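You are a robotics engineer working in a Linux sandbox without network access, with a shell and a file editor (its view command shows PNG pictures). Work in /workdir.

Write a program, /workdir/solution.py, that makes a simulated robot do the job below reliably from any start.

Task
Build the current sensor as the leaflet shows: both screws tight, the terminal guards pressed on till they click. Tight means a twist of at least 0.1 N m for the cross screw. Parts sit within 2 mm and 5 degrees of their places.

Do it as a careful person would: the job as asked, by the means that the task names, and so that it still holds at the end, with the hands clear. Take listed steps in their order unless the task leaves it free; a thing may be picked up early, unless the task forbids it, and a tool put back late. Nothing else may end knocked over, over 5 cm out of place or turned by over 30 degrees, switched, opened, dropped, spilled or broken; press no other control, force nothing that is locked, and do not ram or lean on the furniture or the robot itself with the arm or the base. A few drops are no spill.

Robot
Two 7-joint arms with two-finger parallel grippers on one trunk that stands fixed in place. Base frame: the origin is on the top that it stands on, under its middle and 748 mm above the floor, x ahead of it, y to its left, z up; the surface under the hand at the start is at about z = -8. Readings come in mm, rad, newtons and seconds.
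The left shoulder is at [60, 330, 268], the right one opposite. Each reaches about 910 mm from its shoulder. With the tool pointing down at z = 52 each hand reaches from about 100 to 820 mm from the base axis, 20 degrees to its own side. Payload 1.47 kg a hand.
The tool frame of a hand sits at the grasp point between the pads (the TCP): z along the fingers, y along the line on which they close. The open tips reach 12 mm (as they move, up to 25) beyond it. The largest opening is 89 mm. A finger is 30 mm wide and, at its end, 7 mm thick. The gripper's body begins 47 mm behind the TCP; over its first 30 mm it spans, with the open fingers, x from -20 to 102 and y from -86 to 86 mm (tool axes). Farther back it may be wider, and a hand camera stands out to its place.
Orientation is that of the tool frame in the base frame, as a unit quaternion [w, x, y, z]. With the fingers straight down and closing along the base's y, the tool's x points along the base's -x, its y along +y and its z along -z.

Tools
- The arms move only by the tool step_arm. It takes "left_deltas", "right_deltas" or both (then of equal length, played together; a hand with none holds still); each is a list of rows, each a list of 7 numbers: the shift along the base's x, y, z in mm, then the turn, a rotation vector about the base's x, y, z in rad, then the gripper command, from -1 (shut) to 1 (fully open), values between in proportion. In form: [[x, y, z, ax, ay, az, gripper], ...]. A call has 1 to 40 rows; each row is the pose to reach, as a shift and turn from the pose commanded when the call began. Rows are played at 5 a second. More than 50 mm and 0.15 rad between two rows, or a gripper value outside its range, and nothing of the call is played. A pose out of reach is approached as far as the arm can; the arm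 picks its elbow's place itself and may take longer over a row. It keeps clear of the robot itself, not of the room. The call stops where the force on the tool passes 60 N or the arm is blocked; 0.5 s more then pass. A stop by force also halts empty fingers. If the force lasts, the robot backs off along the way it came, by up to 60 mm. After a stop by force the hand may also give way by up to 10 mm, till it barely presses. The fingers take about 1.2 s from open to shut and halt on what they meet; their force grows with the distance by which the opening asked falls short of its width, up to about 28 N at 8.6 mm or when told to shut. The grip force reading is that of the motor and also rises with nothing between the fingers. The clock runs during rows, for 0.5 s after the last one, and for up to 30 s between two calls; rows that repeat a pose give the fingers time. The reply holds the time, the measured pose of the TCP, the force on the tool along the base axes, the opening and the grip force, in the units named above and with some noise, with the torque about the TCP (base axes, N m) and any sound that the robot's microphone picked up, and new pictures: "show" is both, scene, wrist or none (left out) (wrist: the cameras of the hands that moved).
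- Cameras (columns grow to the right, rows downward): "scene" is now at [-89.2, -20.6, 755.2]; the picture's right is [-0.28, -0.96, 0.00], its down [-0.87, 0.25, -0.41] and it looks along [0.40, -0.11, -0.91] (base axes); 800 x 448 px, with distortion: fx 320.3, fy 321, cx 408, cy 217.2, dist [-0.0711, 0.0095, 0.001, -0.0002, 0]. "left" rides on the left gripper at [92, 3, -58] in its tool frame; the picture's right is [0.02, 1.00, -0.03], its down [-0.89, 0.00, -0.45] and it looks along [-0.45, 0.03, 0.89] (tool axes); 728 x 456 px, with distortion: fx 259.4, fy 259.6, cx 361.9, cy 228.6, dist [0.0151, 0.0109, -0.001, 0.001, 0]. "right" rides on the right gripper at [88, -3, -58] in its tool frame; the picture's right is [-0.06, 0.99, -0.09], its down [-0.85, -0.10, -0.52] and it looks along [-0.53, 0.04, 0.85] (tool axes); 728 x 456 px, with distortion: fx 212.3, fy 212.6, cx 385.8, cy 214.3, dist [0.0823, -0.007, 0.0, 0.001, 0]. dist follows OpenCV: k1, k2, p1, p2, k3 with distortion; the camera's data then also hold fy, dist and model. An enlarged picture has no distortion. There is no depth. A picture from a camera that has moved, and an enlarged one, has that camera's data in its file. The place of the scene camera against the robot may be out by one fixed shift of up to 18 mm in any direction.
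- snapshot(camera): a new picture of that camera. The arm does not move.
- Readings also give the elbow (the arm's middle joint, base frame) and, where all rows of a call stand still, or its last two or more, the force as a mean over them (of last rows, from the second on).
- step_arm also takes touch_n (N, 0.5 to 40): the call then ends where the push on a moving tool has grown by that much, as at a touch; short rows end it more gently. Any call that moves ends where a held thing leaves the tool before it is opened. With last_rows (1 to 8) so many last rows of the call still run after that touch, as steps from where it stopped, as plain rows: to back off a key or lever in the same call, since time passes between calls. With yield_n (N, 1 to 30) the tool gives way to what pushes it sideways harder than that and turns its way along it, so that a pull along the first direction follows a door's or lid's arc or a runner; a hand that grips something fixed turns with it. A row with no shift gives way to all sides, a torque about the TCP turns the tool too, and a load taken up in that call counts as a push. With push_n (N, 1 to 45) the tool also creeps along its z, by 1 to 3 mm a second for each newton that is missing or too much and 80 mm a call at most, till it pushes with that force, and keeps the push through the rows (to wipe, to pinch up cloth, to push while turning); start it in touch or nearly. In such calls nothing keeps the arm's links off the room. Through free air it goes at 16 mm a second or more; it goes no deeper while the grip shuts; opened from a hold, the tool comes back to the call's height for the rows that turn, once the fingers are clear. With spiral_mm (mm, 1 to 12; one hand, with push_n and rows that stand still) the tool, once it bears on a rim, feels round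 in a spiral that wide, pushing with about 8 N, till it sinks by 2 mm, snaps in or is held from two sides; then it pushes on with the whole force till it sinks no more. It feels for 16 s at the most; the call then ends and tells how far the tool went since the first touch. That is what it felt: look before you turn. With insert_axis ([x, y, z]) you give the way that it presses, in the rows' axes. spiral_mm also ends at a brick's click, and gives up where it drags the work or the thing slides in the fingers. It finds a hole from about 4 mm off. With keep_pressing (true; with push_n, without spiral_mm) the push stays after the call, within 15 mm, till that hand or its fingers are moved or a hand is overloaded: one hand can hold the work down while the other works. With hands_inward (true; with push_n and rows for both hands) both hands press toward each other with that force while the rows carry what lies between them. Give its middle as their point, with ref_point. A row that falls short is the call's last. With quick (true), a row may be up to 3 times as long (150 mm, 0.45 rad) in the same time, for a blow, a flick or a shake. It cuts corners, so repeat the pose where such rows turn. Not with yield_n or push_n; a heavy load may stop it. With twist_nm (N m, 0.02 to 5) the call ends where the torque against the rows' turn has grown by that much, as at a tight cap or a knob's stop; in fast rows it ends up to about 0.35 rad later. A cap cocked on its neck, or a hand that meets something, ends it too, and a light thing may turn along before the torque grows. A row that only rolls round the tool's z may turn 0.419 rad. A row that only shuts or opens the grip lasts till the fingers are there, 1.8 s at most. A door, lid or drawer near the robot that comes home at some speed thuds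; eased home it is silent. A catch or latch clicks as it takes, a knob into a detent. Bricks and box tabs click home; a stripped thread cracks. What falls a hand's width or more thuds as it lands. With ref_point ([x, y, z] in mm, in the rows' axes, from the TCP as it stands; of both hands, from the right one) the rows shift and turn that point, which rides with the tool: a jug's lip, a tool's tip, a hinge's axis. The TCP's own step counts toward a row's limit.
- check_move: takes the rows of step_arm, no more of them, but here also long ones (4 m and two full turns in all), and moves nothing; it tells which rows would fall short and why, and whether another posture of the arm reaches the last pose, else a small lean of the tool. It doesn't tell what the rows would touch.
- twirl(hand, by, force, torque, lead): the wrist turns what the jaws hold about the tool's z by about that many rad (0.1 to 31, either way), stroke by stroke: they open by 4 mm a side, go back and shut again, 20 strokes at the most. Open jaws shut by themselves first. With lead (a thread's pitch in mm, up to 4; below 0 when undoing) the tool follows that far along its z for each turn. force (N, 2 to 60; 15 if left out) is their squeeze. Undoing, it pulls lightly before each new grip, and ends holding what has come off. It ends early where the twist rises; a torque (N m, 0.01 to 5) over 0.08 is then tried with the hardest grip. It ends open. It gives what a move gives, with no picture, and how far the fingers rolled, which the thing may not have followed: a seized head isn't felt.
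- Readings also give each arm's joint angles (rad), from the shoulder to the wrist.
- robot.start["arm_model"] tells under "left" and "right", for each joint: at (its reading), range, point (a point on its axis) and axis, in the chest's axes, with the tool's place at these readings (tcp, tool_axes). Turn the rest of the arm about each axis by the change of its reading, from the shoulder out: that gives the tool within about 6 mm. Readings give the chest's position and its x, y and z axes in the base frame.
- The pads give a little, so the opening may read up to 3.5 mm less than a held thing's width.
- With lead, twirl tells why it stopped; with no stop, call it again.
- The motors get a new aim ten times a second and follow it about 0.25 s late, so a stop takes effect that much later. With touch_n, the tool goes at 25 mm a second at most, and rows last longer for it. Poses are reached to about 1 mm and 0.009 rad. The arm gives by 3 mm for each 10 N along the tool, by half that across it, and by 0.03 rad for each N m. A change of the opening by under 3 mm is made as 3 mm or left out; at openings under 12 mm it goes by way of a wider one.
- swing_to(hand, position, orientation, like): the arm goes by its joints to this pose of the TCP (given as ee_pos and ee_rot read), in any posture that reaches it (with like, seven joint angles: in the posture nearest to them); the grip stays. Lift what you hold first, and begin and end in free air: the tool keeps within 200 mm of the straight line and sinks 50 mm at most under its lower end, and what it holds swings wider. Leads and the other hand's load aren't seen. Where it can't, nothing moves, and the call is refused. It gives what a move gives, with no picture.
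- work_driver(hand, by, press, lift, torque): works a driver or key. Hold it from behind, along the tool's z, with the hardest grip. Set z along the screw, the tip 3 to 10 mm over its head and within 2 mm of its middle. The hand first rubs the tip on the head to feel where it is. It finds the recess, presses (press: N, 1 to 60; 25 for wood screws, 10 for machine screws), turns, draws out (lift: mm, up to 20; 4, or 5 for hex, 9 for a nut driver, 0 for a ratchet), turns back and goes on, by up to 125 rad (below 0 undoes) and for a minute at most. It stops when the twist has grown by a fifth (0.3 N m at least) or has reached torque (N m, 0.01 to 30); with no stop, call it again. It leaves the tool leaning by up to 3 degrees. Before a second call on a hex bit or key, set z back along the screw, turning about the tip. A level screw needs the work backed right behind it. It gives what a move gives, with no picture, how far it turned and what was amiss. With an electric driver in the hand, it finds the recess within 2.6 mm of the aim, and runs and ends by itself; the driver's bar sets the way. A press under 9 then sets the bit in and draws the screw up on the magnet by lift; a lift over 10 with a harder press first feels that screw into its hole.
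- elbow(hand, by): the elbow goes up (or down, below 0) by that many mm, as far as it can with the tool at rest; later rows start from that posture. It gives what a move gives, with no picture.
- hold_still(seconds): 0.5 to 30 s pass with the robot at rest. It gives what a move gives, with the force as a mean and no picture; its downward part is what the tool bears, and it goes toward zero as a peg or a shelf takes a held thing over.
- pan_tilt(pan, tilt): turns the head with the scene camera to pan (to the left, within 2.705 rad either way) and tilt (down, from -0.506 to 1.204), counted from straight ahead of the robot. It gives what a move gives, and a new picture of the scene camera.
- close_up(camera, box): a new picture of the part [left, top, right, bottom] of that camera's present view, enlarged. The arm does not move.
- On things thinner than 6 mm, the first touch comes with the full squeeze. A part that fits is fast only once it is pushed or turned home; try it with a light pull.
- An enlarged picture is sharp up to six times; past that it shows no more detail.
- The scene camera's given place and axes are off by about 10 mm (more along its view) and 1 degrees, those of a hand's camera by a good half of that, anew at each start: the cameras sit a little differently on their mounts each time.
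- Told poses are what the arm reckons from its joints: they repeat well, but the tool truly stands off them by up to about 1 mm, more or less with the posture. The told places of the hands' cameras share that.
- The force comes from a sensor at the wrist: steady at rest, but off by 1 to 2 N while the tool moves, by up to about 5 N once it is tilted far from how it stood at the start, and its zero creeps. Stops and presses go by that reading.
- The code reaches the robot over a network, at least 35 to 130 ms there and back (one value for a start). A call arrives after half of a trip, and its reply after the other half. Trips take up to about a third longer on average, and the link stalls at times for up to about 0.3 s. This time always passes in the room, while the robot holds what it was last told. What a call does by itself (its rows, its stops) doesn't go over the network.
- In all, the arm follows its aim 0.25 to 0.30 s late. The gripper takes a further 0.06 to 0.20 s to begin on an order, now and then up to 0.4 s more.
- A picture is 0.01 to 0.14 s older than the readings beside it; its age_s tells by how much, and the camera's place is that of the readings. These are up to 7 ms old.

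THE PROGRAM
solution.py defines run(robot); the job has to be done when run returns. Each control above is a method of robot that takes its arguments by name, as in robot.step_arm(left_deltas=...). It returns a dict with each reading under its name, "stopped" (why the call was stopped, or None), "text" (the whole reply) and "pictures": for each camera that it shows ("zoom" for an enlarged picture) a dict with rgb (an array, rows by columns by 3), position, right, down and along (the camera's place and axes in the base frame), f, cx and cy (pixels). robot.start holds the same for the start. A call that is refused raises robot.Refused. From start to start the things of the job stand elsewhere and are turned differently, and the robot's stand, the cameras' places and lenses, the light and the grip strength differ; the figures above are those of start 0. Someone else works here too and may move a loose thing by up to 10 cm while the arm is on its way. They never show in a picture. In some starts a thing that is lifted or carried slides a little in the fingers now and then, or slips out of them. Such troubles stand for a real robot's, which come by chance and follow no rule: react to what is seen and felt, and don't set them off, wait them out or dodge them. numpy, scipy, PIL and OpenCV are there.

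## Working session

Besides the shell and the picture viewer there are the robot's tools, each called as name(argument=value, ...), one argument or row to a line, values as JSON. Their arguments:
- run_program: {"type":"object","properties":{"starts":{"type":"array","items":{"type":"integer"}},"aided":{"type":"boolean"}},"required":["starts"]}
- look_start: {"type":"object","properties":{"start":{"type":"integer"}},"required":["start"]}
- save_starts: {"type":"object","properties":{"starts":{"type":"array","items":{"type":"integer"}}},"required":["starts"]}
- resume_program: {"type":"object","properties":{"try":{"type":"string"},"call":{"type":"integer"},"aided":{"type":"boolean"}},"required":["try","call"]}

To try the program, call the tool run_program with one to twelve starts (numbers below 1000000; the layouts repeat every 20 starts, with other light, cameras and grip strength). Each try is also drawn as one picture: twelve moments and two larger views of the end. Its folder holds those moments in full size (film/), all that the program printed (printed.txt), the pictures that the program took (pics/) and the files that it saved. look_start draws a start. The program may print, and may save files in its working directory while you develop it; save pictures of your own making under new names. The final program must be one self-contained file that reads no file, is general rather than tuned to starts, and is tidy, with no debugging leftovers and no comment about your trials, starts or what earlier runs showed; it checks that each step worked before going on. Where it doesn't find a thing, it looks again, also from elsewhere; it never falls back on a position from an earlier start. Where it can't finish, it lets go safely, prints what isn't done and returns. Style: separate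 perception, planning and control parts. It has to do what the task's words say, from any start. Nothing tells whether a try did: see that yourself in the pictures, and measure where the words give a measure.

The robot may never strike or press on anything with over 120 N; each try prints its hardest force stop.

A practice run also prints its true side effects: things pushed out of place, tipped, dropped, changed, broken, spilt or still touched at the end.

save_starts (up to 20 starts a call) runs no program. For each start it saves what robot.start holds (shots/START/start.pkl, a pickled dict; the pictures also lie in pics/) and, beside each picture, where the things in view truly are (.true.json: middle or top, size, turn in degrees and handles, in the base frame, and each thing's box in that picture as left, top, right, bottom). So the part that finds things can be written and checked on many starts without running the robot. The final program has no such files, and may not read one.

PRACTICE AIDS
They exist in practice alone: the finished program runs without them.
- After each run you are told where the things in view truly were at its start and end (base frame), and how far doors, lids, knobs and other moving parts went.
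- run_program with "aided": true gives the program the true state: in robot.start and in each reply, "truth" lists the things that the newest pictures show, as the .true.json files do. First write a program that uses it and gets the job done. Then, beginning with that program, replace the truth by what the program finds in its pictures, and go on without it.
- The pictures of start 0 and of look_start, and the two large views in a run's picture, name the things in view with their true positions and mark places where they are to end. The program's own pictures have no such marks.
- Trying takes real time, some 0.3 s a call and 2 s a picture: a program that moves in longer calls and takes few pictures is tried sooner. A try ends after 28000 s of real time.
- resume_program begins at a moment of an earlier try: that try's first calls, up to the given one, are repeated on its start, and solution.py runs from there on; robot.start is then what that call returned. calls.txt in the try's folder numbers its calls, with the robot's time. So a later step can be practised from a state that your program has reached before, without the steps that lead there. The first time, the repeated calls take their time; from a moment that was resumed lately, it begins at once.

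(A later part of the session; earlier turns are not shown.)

```bash
cd /workdir && ls src dev && wc -l src/*.py solution.py && cmp solution.py dev/final_051.py && echo same; ls runs | tail -20; df -h /workdir | tail -1
```

```text
dev:
build.py
cal14.pkl
cal14b.pkl
cal14c.pkl
cl.py
dimfit.py
dlib.py
e1.py
e2.py
e3.py
e4.py
e5.py
e6.py
e7.py
ed.py
ends.py
final_051.py
lg.sh
main1.py
mkset.py
mont.py
olib.py
res.sh
show.py
surveys.pkl
sv.py
t1.py
t10.py
t11.py
t12.py
t13.py
t14.py
t15.py
t16.py
t17.py
t18.py
t19.py
t2.py
t20.py
t21.py
t22.py
t23.py
t24.py
t25.py
t26.py
t27.py
t28.py
t29.py
t3.py
t30.py
t31.py
t32.py
t33.py
t4.py
t40.py
t41.py
t42.py
t5.py
t6.py
t7.py
t8.py
t9.py
tr.sh
x1.py
x2.py
xlib.py

src:
00_head.py
10_geom.py
15_shape.py
16_models.py
17_kinds.py
18_world.py
20_picture.py
22_colour.py
24_calibrate.py
26_recognise.py
28_track.py
40_kinematics.py
42_ways.py
44_grasps.py
50_control.py
60_setup.py
64_handle.py
65_fit.py
66_drive.py
68_job.py
    14 src/00_head.py
    80 src/10_geom.py
   126 src/15_shape.py
   206 src/16_models.py
    60 src/17_kinds.py
   167 src/18_world.py
   299 src/20_picture.py
    94 src/22_colour.py
   105 src/24_calibrate.py
   167 src/26_recognise.py
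   180 src/28_track.py
    51 src/40_kinematics.py
   209 src/42_ways.py
   383 src/44_grasps.py
   305 src/50_control.py
    64 src/60_setup.py
   326 src/64_handle.py
   190 src/65_fit.py
   128 src/66_drive.py
    89 src/68_job.py
  3236 solution.py
  6479 total
same
051_start225
051_start227
051_start229
051_start230
051_start232
051_start234
051_start236
051_start237
063_start319
063_start324
063_start327
063_start334
063_start352
063_start368
063_start378
063_start405
063_start409
063_start437
063_start441
063_start494
/dev/vda        252G   16G   66G  20% /
```

```bash
cd /workdir && cat src/68_job.py src/64_handle.py
```

```text
# ----------------------------------------------------------------------------------------------
# The job as a whole
# ----------------------------------------------------------------------------------------------

def prepare(rig, world):
    """Finds the fixture and calibrates the cameras on it."""
    rig.turn_head(0.0, 1.15)
    world.fixture.pose = world.base.pose = pose((350, 0, world.table + PLATE_THICKNESS), rot(-QUARTER * EZ))
    for arm in sorted(rig.arms, key=lambda a: -abs(a.pose[1, 3])):
        arm.park()
    T = find_fixture(overview(rig), world, (100, -550), (700, 550), np.radians(np.arange(-180, 0, 4)), 3)
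    if T is None:
        raise Trouble("the fixture is not to be seen")
    world.fixture.pose = world.base.pose = T
    for arm in rig.arms:
        calibrate_hand(arm, world)
        arm.park()
    calibrate_scene(rig.scene, world)
    world.base_home = world.base.pose


def free_hands(rig, world):
    """Lays down whatever the hands hold."""
    for arm in filter(holds_from_behind, rig.arms):
        hand_over(arm)
    for arm in rig.arms:
        if arm.load:
            lay_down(arm, world, world.homes[DRIVER] if arm.load.kind is DRIVER else None)


def persist(step, rig, world, tries=20):
    """Does a step with free hands, and does it anew after trouble or after a picture that made no sense."""
    for _ in range(tries):
        try:
            free_hands(rig, world)
            step(rig, world)
            return
        except (Trouble, ValueError, cv2.error) as trouble:
            log('TROUBLE', repr(trouble), [f.name for f in traceback.extract_tb(trouble.__traceback__)][1:], 'call', SPY[0].n)  # DEV
            reason = str(trouble)
            if isinstance(trouble, Lost) and all(arm.load is not trouble.thing for arm in rig.arms):
                world.forget(trouble.thing)
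    raise Trouble(reason)


def clear_hands(rig, _):
    for arm in rig.arms:
        arm.park()


def steps():
    """The steps of the job in their order, each with its name."""
    yield "finding the base", prepare
    for stage in STAGES:
        for number in range(stage.kind.count):
            yield f"{stage.kind.name} {number + 1}", functools.partial(fit_part, stage=stage, number=number)
        if stage.kind is SCREW:
            yield "tightening the screws", tighten_screws
            yield "putting the screwdriver back", return_driver
    yield "centring the sensor in the fixture", centre_sensor


def build(rig, world, to_do):
    try:
        while to_do:
            persist(to_do[0][1], rig, world)
            del to_do[0]
        print("The current sensor is built.")
    except Trouble as trouble:
        print(f"Gave up because {trouble}. Not done: {', '.join(name for name, _ in to_do)}.")


def finish(rig, world):
    """Leaves the hands empty and clear; a load for which there is no better place is set straight down."""
    try:
        persist(clear_hands, rig, world)
    except Trouble as trouble:
        print(f"The hands could not be parked: {trouble}.")
        for arm in rig.arms:
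            with contextlib.suppress(Trouble):
                if arm.load:
                    set_down(arm, shifted(arm.pose, (world.table - arm.pose[2, 3]) * EZ))


def run(robot):
    world = World()
    rig = Rig(robot, world)
    build(rig, world, list(steps()))
    finish(rig, world)
# ----------------------------------------------------------------------------------------------
# The job: finding, taking and laying down
# ----------------------------------------------------------------------------------------------

def survey(rig, world):
    """Finds the loose things with the scene camera; those that it can't see stay as they were."""
    for arm in sorted(rig.arms, key=lambda a: -a.pose[2, 3]):
        arm.park()
    view = PlanView(overview(rig), (-80, -660), (700, 660), world.table + 7, 2.0)
    keep([view.picture], 'survey')  # DEV
    world.backdrop = find_backdrop(view, world)
    found = recognise(view, world, [kind for kind in KINDS if len(world.fitted(kind)) < kind.count])
    world.things = [t for t in world.things if world.on_fixture(t.centre) or not in_sight(view.picture, t.centre)]
    world.take_note(found)
    view.blank(*[thing for thing in found if thing.trust > SURE])
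    world.backdrop = find_backdrop(view, world)
    world.surveyed = True
    log('survey', *[f'\n   {t.kind.name} {t.trust:.2f} {t.centre.round()} {np.degrees(tilt(t.pose)):.0f}' for t in world.things[2:] if t.seat is None])  # DEV


def search(rig, world, kind):
    """Looks for a thing with the hands' cameras, from one place after the other."""
    for (x, y), arm in itertools.product(((150, 480), (120, 120), (450, 450), (420, 130)), rig.arms):
        middle = np.array([x, y * arm.planner.side, world.table])
        try:
            arm.other.park()
            arm.grip(FULL_GAP)
            arm.travel(arm.view(middle, 0.0, 0.4 if x < 300 else 0.0, 360))
        except Unreachable:
            continue
        arm.rest(1)
        grid = middle + box_corners(*[np.arange(-180, 181, 20)] * 2, [0])
        view = PlanView(arm.camera.mosaic(grid, 4.0), middle[:2] - 200, middle[:2] + 200, world.table + 7, 2.0)
        keep([view.picture], 'search')  # DEV
        view.blank(*[t for t in world.things if t.trust > SURE])
        found = recognise(view, world, [kind])
        log('search', middle, [(t.centre.round(), round(t.trust, 2)) for t in found])  # DEV
        world.take_note([t for t in found if t.trust > 0.45])
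        if world.loose(kind):
            return


def search_sensor(rig, world, kind, poses):
    """Looks for a thing that may have fallen on the sensor, round one of these poses after the other."""
    for T in poses:
        thing = Thing(kind, world.shape(kind), T)
        thing.pose = shifted(T, (world.base.centre - thing.centre) * EZ)
        seen = look_closely(hover(rig, thing), thing, world, 40) > 0.62
        if seen and all(norm(thing.centre - t.centre) > 4 for t in world.fitted(kind)):
            world.take_note([thing])
            return


def locate(rig, world, kind):
    """The loose things of a kind; if none is known, they are looked for."""
    if not world.surveyed:
        survey(rig, world)
    while world.strays:
        stray = world.strays.pop()
        if sum(t.kind is stray.kind and t.trust > SURE for t in world.things) < stray.kind.count:
            search_sensor(rig, world, stray.kind, [stray.pose])
    if not world.loose(kind):
        search(rig, world, kind)
    if not world.loose(kind):
        places = box_corners((0, -70, 70), (-35, 35), [0])
        search_sensor(rig, world, kind, [world.base.pose @ pose(place) for place in places])
    if not world.loose(kind):
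        world.surveyed, world.empty_spots = False, []
        raise Trouble(f"no {kind.name} is to be seen")
    return world.loose(kind)


def ruled_out(world, thing, how):
    world.empty_spots.append((thing.kind, thing.centre))
    return Lost(thing, how)


def hover(rig, thing):
    """Brings a hand's camera over a thing, unless one is there; gives that arm."""
    for arm in rig.arms:
        if norm((arm.pose[:3, 3] - thing.centre)[:2]) < thing.radius + 15 and arm.pose[2, 2] < -0.8:
            return arm
    views = [(planner.effort(T, 0) + rig.random.uniform(0, 1), arm, T) for arm, planner in rig.planners.items()
             for T in (arm.view(thing.centre, yaw, 0.45, 160 + thing.radius) for yaw in np.arange(8) * np.pi / 4)
             if planner.hand_room(T)[0] > 15]
    if not views:
        raise ruled_out(rig.world, thing, "lies where no camera gets near")
    _, arm, T = min(views, key=first)
    arm.other.park()
    arm.travel(T)
    return arm


def pictures_around(arm, thing, margin):
    """Close-ups of a thing from where the hand is and from two places beside that."""
    here, box = arm.pose, apply(thing.pose, thing.shape.box)
    pictures, side = [arm.camera.close_up(box, margin)], unit(here[:3, 1] * (1, 1, 0))
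    for way in (side, -side, np.cross(side, EZ), np.cross(EZ, side)):
        planner, poses = arm.planner, blend(arm.pose, shifted(here, 45 * way + 5 * EZ), 46)
        if len(pictures) < 3 and planner.hand_room(poses).min() > 12 and planner.follow(arm.joints, poses) is not None:
            arm.play(poses)
            arm.rest(1)
            pictures.append(arm.camera.close_up(box, margin))
    return pictures


def measure_base(arm, world):
    picture = arm.camera.close_up(apply(world.base.pose, world.base.shape.box), 6)
    fit = find_base_again(picture, world)
    keep([picture], 'base', tool=arm.pose, prior=world.base.pose, fit=fit.pose)  # DEV
    log('base', round(fit.support, 2), difference(world.base.pose, fit.pose)[0], round(1e3 * difference(world.base.pose, fit.pose)[1][2]))  # DEV
    if fit.support > 0.4:
        world.move_base(pose(fit.pose[:3, 3], rot(heading(fit.pose) * EZ)))


def look_closely(arm, thing, world, reach=15):
    """Measures a resting thing and its neighbours; gives the share of its edges that the pictures confirm."""
    arm.rest(1)
    if world.on_fixture(thing.centre):
        measure_base(arm, world)
    neighbours = world.near(thing.centre, thing.radius + 45, [thing, world.fixture, world.base, *world.fitted()])
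    wide = arm.camera.close_up(apply(thing.pose, thing.shape.box), 55) if neighbours else None
    for other in neighbours:
        if share_in_view(wide, other) > 0.4:
            fit = find_again(wide, other, 7)
            log('neighbour', other.kind.name, round(fit.support, 2), difference(other.pose, fit.pose)[0])  # DEV
            if fit.support > 0.45:
                other.pose = settled(other.kind, other.shape, unrolled(other.kind, fit.pose), world.table, wide.eye)
    pictures = pictures_around(arm, thing, reach + 5)
    fit = find_resting(pictures, thing, world, reach)
    log('look', thing.kind.name, round(fit.support, 2), fit.pose[:3, 3], difference(thing.pose, fit.pose)[0], round(np.degrees(tilt(fit.pose))), 'views', len(pictures))  # DEV
    keep(pictures, 'look', fit=fit.pose, kind=thing.kind.name, prior=thing.pose, reach=reach, world=world_state(world))  # DEV
    if fit.support > 0.45:
        thing.pose, thing.trust, thing.measured = fit.pose, fit.support, True
    return fit.support


def make_sure_of(arm, thing, world):
    if look_closely(arm, thing, world) <= 0.45:
        raise ruled_out(world, thing, "is not where it seemed to be")


def creep(arm, target, heights, direction=EZ, touch=5.0):
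    """Nears the target in stages, making up for the arm's lag at each; tells whether it met something."""
    return any(arm.move(shifted(target, height * direction), touch_n=touch) for height in heights)


def seize(plan, world, planning):
    """Gets hold of a thing; gives the plan as it stands after a close look, or None if there is none then."""
    arm, thing = plan.arm, plan.thing
    arm.grip(plan.opening)
    arm.travel(backed(plan.tool, min(standoff(world, plan.tool, plan.opening, thing), 50 + thing.radius)), plan.way)
    make_sure_of(arm, thing, world)
    plan = None if burdens(world, thing) else planning({arm: arm.planner}, world, thing)
    if plan is None:
        return None
    log('plan', arm.side, round(plan.cost, 1), 'hold', plan.hold.tool[:3, 3], plan.hold.tool[:3, 2], 'open', round(plan.opening - plan.hold.width), 'to', plan.place[:3, 3], plan.place[2, :3], len(plan.way))  # DEV
    arm.grip(plan.opening)
    arm.travel(backed(plan.tool, 35), plan.way)
    arm.rest(1)
    picture = arm.camera.close_up(apply(thing.pose, thing.shape.box), 6)
    fit = fit_pose([picture], *thing.screen, (1, 1, 0, 0, 0, 0.02), 1.5, screens_round(world, thing))
    keep([picture], 'near', fit=fit.pose, kind=thing.kind.name)  # DEV
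    log('check', round(fit.support, 2), difference(thing.pose, fit.pose)[0])  # DEV
    if fit.support < 0.6 * thing.trust:
        raise Lost(thing, "has been moved")
    thing.pose = fit.pose
    world.homes.setdefault(thing.kind, thing.pose)
    grasp(plan)
    return plan


def take(plan, world, planning):
    """Picks a thing up; gives the plan that was followed, or None if the hand is empty after all."""
    arm = plan.arm
    arm.other.park()
    plan = seize(plan, world, planning)
    if plan is None:
        return None
    hangers = [(thing, inverse(plan.thing.pose) @ thing.pose) for thing in wedged_onto(world, plan.thing)]
    arm.move(arm.planner.raised(arm.pose), 10)
    return pull_off(arm, *hangers[0], world) if hangers else plan


def draw_steadily(arm, direction, length=90.0, pull=16.0):
    """Moves the hand in a direction, only as fast as what it holds gives way to a moderate pull."""
    start, idle = arm.pose, arm.read("ft_force")
    for _ in range(120):
        if (arm.pose - start)[:3, 3] @ direction > length:
            return
        if (idle - arm.read("ft_force")) @ direction > pull:
            arm.rig.call("hold_still", seconds=30)
        else:
            arm.shift(3 * direction)
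    arm.release(18)
    arm.move(backed(arm.pose, 60))
    raise Trouble("two parts do not come apart")


def pull_off(holder, thing, T, world):
    """Draws a thing that sticks in the holder's load at pose T off it with the other hand, and lays both down."""
    puller, load, world.surveyed = holder.other, holder.load, False
    shape, load.shape = load.shape, load.shape.joined(thing.shape, T)
    try:
        holder.travel(presenting_pose(holder.planner, apply(holder.load_pose, T[:3, 3])))
    finally:
        load.shape, load.pose = shape, holder.pose @ holder.load_pose
    thing.pose = load.pose @ T
    plan = plan_moving({puller: puller.planner}, world, thing)
    if plan and seize(plan, world, plan_moving):
        draw_steadily(puller, unit((puller.pose - holder.pose)[:3, 3] * (1, 1, 0)))
        lay_down(puller, world)
    lay_down(holder, world)


def grasp(plan):
    """Brings the open fingers round the thing and shuts them."""
    arm, thing = plan.arm, plan.thing
    creep(arm, plan.tool, (16, 6, 2, 0), -plan.tool[:3, 2])
    log('at grasp', difference(arm.pose, plan.tool)[0])  # DEV
    if norm(difference(arm.pose, plan.tool)[0]) < 2.5:
        arm.grip(0)
    if not max(plan.hold.width - 3.5, 1.5) < arm.gap < plan.hold.width + 2.5:
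        arm.planner.setbacks.append((3, plan.tool))
        arm.grip(plan.opening)
        arm.move(backed(arm.pose, 40))
        raise Lost(thing, "did not come between the fingers")
    arm.load, arm.hold, arm.load_pose = thing, plan.hold, squeezed(inverse(arm.pose) @ thing.pose, plan.hold)


def squeezed(T, hold):
    """The pose in the tool frame that a thing takes when the pads have centred it and turned it square."""
    grip = T @ hold.tool
    square = rot(np.cross(grip[:3, 1], EY)) @ grip[:3, :3]
    return pose(grip[:3, 3] * (1, 0, 1), square) @ inverse(hold.tool)


def measure_load(arm, cameras=(), swivels=()):
    """Finds how the load sits between the fingers now; gives the share of its edges that the pictures confirm.

    The search begins at its last pose, and also at the pose in which it was taken, swivelled by the given angles.
    """
    arm.rest(1)
    thing = arm.load
    thing.pose = arm.pose @ arm.load_pose
    pictures = [camera.close_up(apply(thing.pose, thing.shape.box), 8) for camera in (arm.camera, *cameras)]
    guesses = [thing.pose] + [arm.pose @ turn(angle * EY) @ inverse(arm.hold.tool) for angle in swivels]
    fit = best_supported(find_in_hand(pictures, Thing(thing.kind, thing.shape, T), arm.pose) for T in guesses)
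    keep(pictures, 'held', tool=arm.pose, prior=thing.pose, fit=fit.pose, kind=thing.kind.name)  # DEV
    log('held', round(fit.support, 2), difference(arm.load_pose, inverse(arm.pose) @ fit.pose)[0], (1e3 * difference(arm.load_pose, inverse(arm.pose) @ fit.pose)[1]).round(), 'at', (inverse(arm.pose) @ fit.pose)[:3, 3])  # DEV
    if fit.support > 0.4:
        thing.pose, arm.load_pose = fit.pose, inverse(arm.pose) @ fit.pose
    return fit.support


def set_down(arm, tool):
    """Lowers the load toward this tool pose till it bears on something, and lets go."""
    creep(arm, tool, (14, 4, -4), touch=3.0)
    log('laid down', arm.load.kind.name, tool[:3, 3], difference(arm.pose, tool)[0])  # DEV
    thing = arm.load
    arm.release(10)
    arm.move(shifted(backed(arm.pose, 35), 10 * EZ), 15)
    thing.pose = levelled(thing.kind, thing.shape, thing.pose, arm.world.table)


def lay_down(arm, world, place=None):
    """Lays the load on the table, at the given pose or else on a free patch."""
    arm.other.park()
    arm.load.pose = arm.pose @ arm.load_pose
    places = [T for _, T in sorted(free_places(world, arm.load, arm.hold), key=first)]
    tools = [T @ arm.hold.tool for T in [place, *places] if T is not None]
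    tools = [T for T in tools if arm.planner.effort(T, LIFT) < np.inf]
    if not tools:
        raise Unreachable(f"there is no place for the {arm.load.kind.name}")
    tool = next((T for T in tools if arm.ways(shifted(T, LIFT * EZ), [T])), tools[0])
    arm.travel(shifted(tool, LIFT * EZ), [tool])
    set_down(arm, tool)


def push(plan, world):
    """Pushes a thing to the plan's place with the shut fingers."""
    arm, end = plan.arm, plan.place @ plan.hold.tool
    log('push', plan.thing.kind.name, plan.tool[:3, 3], end[:3, 3], plan.tool[:3, 0])  # DEV
    arm.other.park()
    arm.grip(0)
    arm.travel(backed(plan.tool, 50), [plan.tool, end])
    world.surveyed = plan.thing.measured = False
    arm.planner.setbacks.append((3, plan.tool))
    if not creep(arm, plan.tool, (16, 4, 0), touch=3.0) and not arm.move(end, 5, touch_n=8):
        plan.thing.pose = plan.place
    arm.shift(50 * EZ, 12)


def make_way(rig, world, things):
    """Lays one of the things, or a part that lies on or next to it, on a free patch; failing that, pushes it out."""
    on_top = [t for thing in things for t in burdens(world, thing)]
    doubtful = [thing for thing in on_top if not thing.measured]
    for thing in [] if doubtful else on_top + things + parts_round(world, things):
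        plan = None if burdens(world, thing) else plan_moving(rig.planners, world, thing)
        log('make way', thing.kind and thing.kind.name, thing.centre, plan and plan.cost)  # DEV
        if plan:
            if plan := take(plan, world, plan_moving):
                lay_down(plan.arm, world, plan.place)
            return
    thing = (doubtful + things)[0]
    if thing.measured and (plan := plan_pushing(rig.planners, world, thing)):
        push(plan, world)
    else:
        make_sure_of(hover(rig, thing), thing, world)


def fetch(rig, world, kind, planning):
    """Takes a thing of this kind in hand, first one that lies on the sensor; gives the plan that was followed."""
    for _ in range(8):
        things = locate(rig, world, kind)
        things = [t for t in things if world.on_fixture(t.centre)] or things
        plans = [planning(rig.planners, world, thing) for thing in things if not burdens(world, thing)]
        log('plans', [p and (p.arm.side, round(float(p.cost), 1), p.thing.centre.round().tolist()) for p in plans], 'cpu', round(time.process_time()))  # DEV
        plan = cheapest(p for p in plans if p and p.thing.trust > SURE) or cheapest(plans)
        if plan is None:
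            make_way(rig, world, things)
        elif plan := take(plan, world, planning):
            return plan
    for planner in rig.planners.values():
        planner.setbacks.clear()
    raise ruled_out(world, things[0], "lies where no hand gets at it")
```

```bash
cd /workdir && cat src/65_fit.py src/28_track.py
```

```text
# ----------------------------------------------------------------------------------------------
# The job: fitting the parts
# ----------------------------------------------------------------------------------------------

NUDGES = [radius * rot(angle * EZ) @ EX for radius, angles in ((0, (0, 0)), (0.8, (0, 4, 2, 6)), (1.5, (1, 5, 3, 7)))
          for angle in np.multiply(angles, np.pi / 4)]


def is_seated(thing, T, world):
    """Whether a part at pose T is as good as on its seat."""
    seat = apply(world.base.pose @ thing.seat, thing.shape.box)
    gaps = cdist(apply(T, thing.shape.box), seat).min(1)
    upright = quarter_turns(thing, T[2, :3]) == 0
    return upright and norm(apply(T, thing.shape.box).mean(0) - seat.mean(0)) < 2.0 and gaps.max() < 3.5


def let_go(arm):
    """Opens the fingers and tells whether the part is gone; a guard that doesn't slide down is taken again."""
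    thing = arm.load
    arm.release(3.2 if thing.kind is GUARD else 5)
    if thing.kind is GUARD:
        arm.grip(0)
        arm.load = thing if arm.gap > 5 else None
    return arm.load is None


def insert(arm, seat, stage, world):
    """Lowers the held part onto its seat and lets go; if it is stopped short, lifts it, looks and tries anew."""
    thing, entry = arm.load, stage.entry * world.scale

    def target(nudge=(0, 0, 0)):
        return world.base.pose @ shifted(seat, nudge) @ inverse(arm.load_pose)

    def height():
        return arm.pose[2, 3] - target()[2, 3]

    def look():
        if measure_load(arm) < 0.3 or norm(rotvec(arm.load_pose @ arm.hold.tool)) > 0.3:
            raise Trouble(f"the {thing.kind.name} has shifted in the fingers")
        measure_base(arm, world)

    top = max(apply(t.pose, t.shape.box)[:, 2].max() for t in [world.base, *world.fitted()])
    clear = top + 6 - apply(world.base.pose @ seat, thing.shape.box)[:, 2].min()
    arm.travel(shifted(target(), (clear + 10) * EZ), [target()])
    if thing.kind is not HOOD:
        look()
        creep(arm, target(), (clear, entry + 6))
    for nudge in NUDGES:
        if thing.kind is HOOD:
            arm.travel(shifted(target(-65 * EY), (clear + 10) * EZ))
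            look()
            arm.move(shifted(target(), clear * EZ), 20)
        else:
            look()
        creep(arm, target(nudge), (entry + 3, entry + 1, entry - 2, -1.5), touch=stage.touch)
        log('crept', difference(arm.pose, target())[0])  # DEV
        if 1.5 <= height() < entry / 2:
            arm.move(shifted(target(nudge), -5 * EZ), 1.0, touch_n=2 * stage.touch)
            log('pushed', difference(arm.pose, target())[0])  # DEV
        if height() < (3 if thing.kind is GUARD else min(entry / 2, 2.4)):
            measure_load(arm)
            if abs(height()) < 3 and tilt(thing.pose @ inverse(seat)) * thing.radius < 2.5 and let_go(arm):
                return
        arm.shift(max((clear if thing.kind is HOOD else entry) + 5 - height(), 4) * EZ, 10)
    arm.planner.setbacks.append((3, target()))
    world.surveyed = False
    for below, number in underneath(stage, seat, world.scale):
        world.fitted_at(below.kind, below.seat(number, world.scale)).secured = False
    raise Trouble(f"the {thing.kind.name} does not go in")


def put_in(plan, stage, world):
    """Puts the held part on its seat and draws the hand back."""
    arm, thing, seat = plan.arm, plan.thing, inverse(world.base.pose) @ plan.place
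    insert(arm, seat, stage, world)
    thing.seat = seat
    arm.shift(60 * EZ, 12)


def unseat(thing):
    thing.seat, thing.secured = None, False
    return Trouble(f"the {thing.kind.name} does not sit in its place")


def confirm(rig, thing, world):
    """Makes sure that a part has stayed on its seat."""
    arm = hover(rig, thing)
    arm.rest(1)
    measure_base(arm, world)
    picture = arm.camera.close_up(apply(thing.pose, thing.shape.box), 8)
    fit = fit_pose([picture], *thing.screen, (0.5, 0.5, 0.5, 0.02, 0.02, 0.02), 1.5, screens_round(world, thing))
    keep([picture], 'seated', prior=thing.pose, fit=fit.pose, kind=thing.kind.name)  # DEV
    log('seated', round(fit.support, 2), *difference(thing.pose, fit.pose))  # DEV
    if fit.support < 0.55 or not is_seated(thing, fit.pose, world):
        if look_closely(arm, thing, world) < 0.4 or not is_seated(thing, thing.pose, world):
            raise unseat(thing)


def come_over(rig, world, tools, opening):
    """Brings the handier arm over one of these tool poses, given in the base's frame; gives the arm and that pose."""
    arm, tool = easiest(rig.planners, [world.base.pose @ T for T in tools])
    within_base = inverse(world.base.pose) @ tool
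    arm.other.park()
    arm.grip(opening)
    arm.travel(shifted(tool, 40 * EZ), [tool])
    arm.rest(1)
    measure_base(arm, world)
    return arm, world.base.pose @ within_base


def run_down(rig, screw, world):
    """Turns a screw that stands in its hole down with the fingers."""
    seat = pose((*screw.seat[:2, 3], HOOD_TOP * world.scale))
    arm, tool = come_over(rig, world, [seat @ Hold(tool_down(2.8 * EZ, k * np.pi / 4), 20).tool for k in range(8)], 20)
    left, stopped = 36.0, "the fingers met something" if creep(arm, tool, (14, 6, 0), touch=3.0) else None
    while left > 3.5 and not stopped:
        reply = rig.call("twirl", hand=arm.side, by=min(left, 31), force=15, lead=0.25)
        left, stopped = left - max(reply["fingers rolled"], 5), reply["stopped"]
    arm.rest()
    arm.shift(40 * EZ, 12)
    arm.rest(1)
    measure_base(arm, world)
    pictures = pictures_around(arm, screw, 10)
    fit, height = find_standing_screw(pictures, screw, world)
    keep(pictures, 'seated', fit=fit.pose, kind='screw')  # DEV
    log('seated', round(fit.support, 2), round(height, 1), fit.pose[:3, 3] - screw_hole(screw, world))  # DEV
    if fit.support < 0.4 or norm((fit.pose[:3, 3] - screw_hole(screw, world))[:2]) > 3:
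        raise unseat(screw)
    screw.seat = shifted(seat, height * EZ)


def press_home(rig, guard, world):
    """Presses a guard that sits on its studs with the shut fingers, harder and harder, till it clicks."""
    y, top = guard.seat[1, 3], (BAR_TOP + GUARD_HEIGHT) * world.scale
    guard.seat = pose((0, y, BAR_TOP * world.scale), guard.seat[:3, :3])
    for x in (0, -30, 30):
        tools = [Hold(tool_down((x, y + 1.5 * np.sign(y), top), yaw), 0).tool for yaw in (0, np.pi)]
        arm, tool = come_over(rig, world, tools, 0)
        met = creep(arm, tool, (14, 6, -3), touch=3.0)
        height = arm.pose[2, 3] - tool[2, 3]
        log('guard height', met, height)  # DEV
        for force in (14, 24, 34, 45) if met and height < 5 else ():
            if not clicked(rig):
                arm.play([arm.pose] * 12, push_n=force)
        log('guard pressed', rig.heard, arm.pose[2, 3] - tool[2, 3], arm.read('ft_force'))  # DEV
        arm.shift(50 * EZ, 12)
        if clicked(rig):
            return
        if not met or height >= 5:
            break
    raise unseat(guard)


def clicked(rig):
    return "snap" in rig.heard or "click" in rig.heard


def fit_part(rig, world, stage, number):
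    """Brings a part to the stage's seat of this number, unless one sits there, and secures it."""
    seat = stage.seat(number, world.scale)
    if not world.fitted_at(stage.kind, seat):
        for below in underneath(stage, seat, world.scale):
            fit_part(rig, world, *below)
        log('=====', stage.kind.name, 'call', SPY[0].n, 'real', round(time.time() - SPY[0].t0)); save_state(rig, world, SPY[0].n)  # DEV
        plan = fetch(rig, world, stage.kind, functools.partial(plan_fitting, seat=seat))
        rig.heard = ""
        put_in(plan, stage, world)
    thing = world.fitted_at(stage.kind, seat)
    if not thing.secured:
        {SCREW: run_down, GUARD: press_home}.get(stage.kind, confirm)(rig, thing, world)
        thing.secured = True


def centre_sensor(rig, world):
    """Slides the sensor by its hood back to where the base stood, if the work has moved it in the fixture."""
    width = np.ptp(world.shape(HOOD).bounds[:, 1])
    holds = [Hold(tool_down((0, 0, HOOD_TOP * world.scale - 7), yaw), width) for yaw in (0, np.pi)]
    for _ in range(4):
        arm, tool = come_over(rig, world, [hold.tool for hold in holds], width + 10)
        shift, spin = difference(world.base.pose, world.base_home)
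        log('off centre', shift, spin)  # DEV
        if norm(shift[:2]) < 1.1 and norm(spin) < 0.02:
            return
        if not creep(arm, tool, (14, 4, 0)):
            arm.grip(0)
            home = shifted(world.base_home, -shift[2] * EZ)
            creep(arm, home @ inverse(world.base.pose) @ arm.pose, (0, 0, 0), touch=12.0)
            world.move_base(home)
            arm.grip(width + 10)
        arm.shift(40 * EZ, 12)
def screens_round(world, thing):
    return [t.screen for t in world.near(thing.centre, thing.radius + 25, [thing])]


def find_again(picture, thing, reach):
    """Looks for a resting thing within reach of its last pose, turned as it was."""
    crop = picture.cropped(apply(thing.pose, thing.shape.box), reach + 6)
    _, T = best_shift(crop, thing.shape, thing.pose, reach, spread=crop.spread(thing.centre, 1.3))
    _, T = swivelled(crop, thing.shape, T, 1.5 / thing.radius, 2, 0.5)
    lean = 0.04 if tilt(thing.pose) > 0.03 or len(thing.kind.rests) > 1 else 0.005
    return fit_pose([crop], thing.shape, T, (4, 4, 50 * lean, lean, lean, 0.1), 1.5 if thing.kind.small else 2.5)


def intrusion(thing, T, world):
    """How deep the thing would stick in the table or in other things at this pose."""
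    points = apply(T, np.vstack([thing.shape.points, [corners.mean(0) for corners in thing.shape.corners]]))
    sure = [t for t in world.near(points.mean(0), thing.radius, [thing]) if t.trust > SURE]
    depths = [-t.shape.distance(apply(inverse(t.pose), points)).min() for t in sure]
    return max(0, world.table - points[:, 2].min(), *depths)


def fit_resting(pictures, thing, T, world):
    """The exact pose of a resting thing near pose T; it lies flat on the table unless the pictures tell otherwise."""
    screens = screens_round(world, thing)
    fit = fit_pose(pictures, thing.shape, T, (3, 3, 3, 0.1, 0.1, 0.1), 1.8, screens)
    flat = flattened(thing.kind, thing.shape, fit.pose, world.table, pictures[0].eye)
    if flat is not None:
        lying = fit_pose(pictures, thing.shape, flat, (3, 3, 0.3, 0, 0, 0.1), 1.1, screens)
        lying.merit += 0.05
        fit = likeliest([fit, lying])
    fit.pose = unrolled(thing.kind, fit.pose)
    fit.merit -= 0.15 * np.clip(intrusion(thing, fit.pose, world) - 1.2, 0, 3)
    return fit


def find_on_table(pictures, thing, world):
    """Finds a thing that lies on the table near its last pose, on whichever face."""
    kind = thing.kind
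    fits = [fit_resting(pictures, thing, best_place(pictures, thing.shape, thing.pose, 8, 4)[1], world)]
    pixel = pictures[0].project(apply(thing.pose, pattern_middle(kind, thing.shape)))
    for rests in (kind.rests, *([rest] for rest in kind.odd_rests)):
        T = best_fit(pictures[0], kind, world, pixel, bearing(thing), rests, screens_round(world, thing), 13).pose
        fits.append(fit_resting(pictures, thing, T, world))
        fits[-1].merit += 0.02 * (rests is kind.rests)
    return likeliest(fits)


def find_anyhow(pictures, thing, world, reach):
    """Finds a thing that lies in any way, also tipped or on other things, within reach of its last place."""
    random, kind, shape = np.random.default_rng(0), thing.kind, thing.shape
    rests, guesses = [*kind.rests, *kind.odd_rests], []
    heights = (8, 45) if world.on_fixture(thing.centre) else (0, 14)
    for _ in range(2000):
        yaw = random.uniform(0, 2 * np.pi) if kind.small else np.pi * random.integers(2) + random.normal(0, reach / 100)
        lean = rot(random.normal(0, random.uniform(0, min(16 / thing.radius, 0.5)), 3) * (1, 1, 0))
        rest = 0, rotvec(lean @ rot(rests[random.integers(len(rests))][1]))
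        T = resting_pose(kind, shape, rest, (world.table + random.uniform(*heights)) * EZ, bearing(thing) + yaw)
        middle = apply(T, shape.bounds.mean(0))
        T = shifted(T, pictures[0].at_height(pictures[0].project(thing.centre), middle[2]) - middle)
        guesses.append(best_shift(pictures[0], shape, T, reach, spread=pictures[0].spread(thing.centre, 2)))

    def rated(T, depth):
        score, T = best_place(pictures, shape, T, 3, depth)
        return score - 0.03 * np.clip(intrusion(thing, T, world) - 1.5, 0, 3), T

    def jolted(T, size):
        return rated(swung(T, apply(T, shape.bounds.mean(0)), T[:3, :3] @ random.normal(0, size / girths)), 5)

    girths = np.sqrt(thing.radius ** 2 - np.ptp(shape.bounds, axis=0) ** 2 / 4)
    guesses = [rated(T, 15) for _, T in [(1, thing.pose), *best_of(guesses, 150)]]
    for count, size in ((40, 2.5), (24, 1.8), (14, 1.2), (8, 0.8)):
        guesses = best_of(guesses, count)
        for _ in range(8):
            guesses = [max(guess, jolted(guess[1], size), key=first) for guess in guesses]
    return likeliest(fit_resting(pictures, thing, T, world) for _, T in guesses)


def find_resting(pictures, thing, world, reach):
    """Finds a resting thing in close pictures from several places."""
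    fit = find_on_table(pictures, thing, world)
    if fit.support < 0.82 or world.on_fixture(thing.centre):
        fit.merit += 0.03
        other = find_anyhow(pictures, thing, world, reach)
        log('anyhow', *[(round(f.support, 2), round(f.merit, 2), f.pose[:3, 3], round(np.degrees(tilt(f.pose)))) for f in (fit, other)])  # DEV
        fit = likeliest([fit, other])
    return fit


def find_in_hand(pictures, thing, tool):
    """The pose of a thing between the pads, where it can slide and swivel."""
    frame = tool @ pose((0, 0, 20))
    spin = 0.1 if thing.kind in (BOARD, SCREW) else 0.01
    snug = (0.1, 0.2, 0.1, 0.003, 0.003, spin) if thing.kind.small else (0.3, 0.3, 0.3, 0.005, 0.01, spin)
    fit = fit_pose(pictures, thing.shape, thing.pose, snug, 1.0, frame=frame)
    if fit.support > 0.72:
        return fit
    spreads, guesses = [p.spread(thing.centre, 1) for p in pictures], []
    downward = unit(tool[2, 1] * tool[:3, 1] - EZ)
    slides = np.vstack([np.outer(np.arange(-1, 13), way) for way in [tool[:3, 2], downward][:1 + (tool[2, 2] > -0.95)]])
    swivels = np.arange(-10, 11) * min(0.05, 2 / thing.radius)
    twists = np.arange(-2, 3) * 0.025 if thing.kind is BOARD else [0]
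    for slide, swivel, twist in itertools.product(slides, swivels, twists):
        T = shifted(frame @ turn((0, swivel, twist)) @ inverse(frame) @ thing.pose, slide)
        guesses.append((sum(best_shift(p, thing.shape, T, 0, spread=s)[0] for p, s in zip(pictures, spreads)), T))
    slid = best_supported(fit_pose(pictures, thing.shape, T, (0.5, 0.3, 1, 0.005, 0.05, spin), 1.5, frame=frame)
                          for _, T in best_of(guesses, 4))
    log('slid?', fit.support, slid.support)  # DEV
    return slid if slid.support > np.clip(0.78, fit.support + 0.07, fit.support + 0.2) else fit


def find_base_again(picture, world):
    """The pose of the base, which has some play in the fixture; a hood that sits on it counts with it."""
    base, height = world.base, world.base_home[2, 3]
    shape, screens = base.shape, screens_round(world, base)
    for hood in world.fitted(HOOD):
        if hood.secured:
            shape = shape.joined(hood.shape, pose(hood.seat[:3, 3]))
            screens = [screen for screen in screens if screen[0] is not hood.shape]

    def refined(T):
        fit = fit_pose([picture], shape, T, (2, 2, 0.3, 0.002, 0.002, 0.02), 1.5, screens)
        if abs(fit.pose[2, 3] - height) < 1.3:
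            return fit
        return fit_pose([picture], shape, shifted(T, (height - T[2, 3]) * EZ), (2, 2, 0, 0, 0, 0.02), 1.5, screens)

    fits = [refined(base.pose)]
    if fits[0].support < 0.62:
        spread = picture.spread(base.centre, 1)
        fits.append(refined(max((best_shift(picture, shape, base.pose @ turn(spin * EZ), 10, screens, spread)
                                 for spin in np.linspace(-0.07, 0.07, 11)), key=first)[1]))
    return best_supported(fits)


def triangulate(pictures, shape, guess, anchor, reach, screens=()):
    """Finds a round shape that points at anchor, near a guess: in one picture, then along that ray in the other."""
    def pointing(point):
        return pose(point, rot(np.cross(EZ, unit(anchor - point))))

    spreads = [p.spread(guess, 0.6) for p in pictures]
    point = best_shift(pictures[0], shape, pointing(guess), reach, screens, spreads[0])[1][:3, 3]
    ray = unit(point - pictures[0].eye)
    guesses = [pointing(point + ray * (depth + (guess - point) @ ray)) for depth in np.arange(-reach, reach, 0.5)]
    _, T = max(((best_shift(pictures[1], shape, T, 0, spread=spreads[1])[0] - 0.01 * norm(T[:3, 3] - guess), T)
                for T in guesses), key=first)
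    return fit_pose(pictures, shape, T, (1, 1, 1, 0.02, 0.02, 0), 1.2, screens, pose(T[:3, 3]))


def screw_hole(screw, world):
    return apply(world.base.pose, (*screw.seat[:2, 3], HOOD_TOP * world.scale))


def find_standing_screw(pictures, screw, world):
    """Fits a screw that stands in its hole; also gives the height of its head over the hood."""
    hole = screw_hole(screw, world)
    fit = best_supported(fit_pose(pictures, screw.shape, pose(hole + height * EZ), (1, 1, 1, 0.02, 0.02, 0), 1.5,
                                  screens_round(world, screw)) for height in range(7))
    return fit, fit.pose[2, 3] - hole[2]


def find_screw(pictures, screw, world, tip):
    """Fits a screw under the screwdriver's tip; also gives the height of its head over the hood."""
    hole, screens = screw_hole(screw, world), [t.screen for t in world.fitted(HOOD)] + [(tip_shape(), tip)]
    fit = best_supported(triangulate(pictures, screw.shape, hole + height * EZ, hole + 1e4 * EZ, 9, screens)
                         for height in (0, 4))
    return fit, fit.pose[2, 3] - hole[2]


def find_tip(pictures, guess, tool, scale):
    """Fits the shaft of the held screwdriver, which may have slid or swivelled; its black end tells where it stops."""
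    shape = tip_shape().scaled(scale)
    T = triangulate(pictures, shape, guess, tool[:3, 3], 22).pose
    across = unit(np.cross(T[:3, 2], pictures[0].eye - T[:3, 3]))

    def blackness(point):
        end = point + np.outer(np.arange(2.5, 13.5, 0.5), T[:3, 2])
        strips = np.array([end, end + 11.5 * T[:3, 2], end + 4 * across, end - 4 * across])
        return np.log(pictures[0].colours(strips).mean(2) + 10).mean(1) @ (-3, 2, 0.5, 0.5)

    heights = apply(inverse(T), guess)[2] + np.arange(-28, 28, 0.5)
    return triangulate(pictures, shape, max(apply(T, np.outer(heights, EZ)), key=blackness), tool[:3, 3], 1)
```

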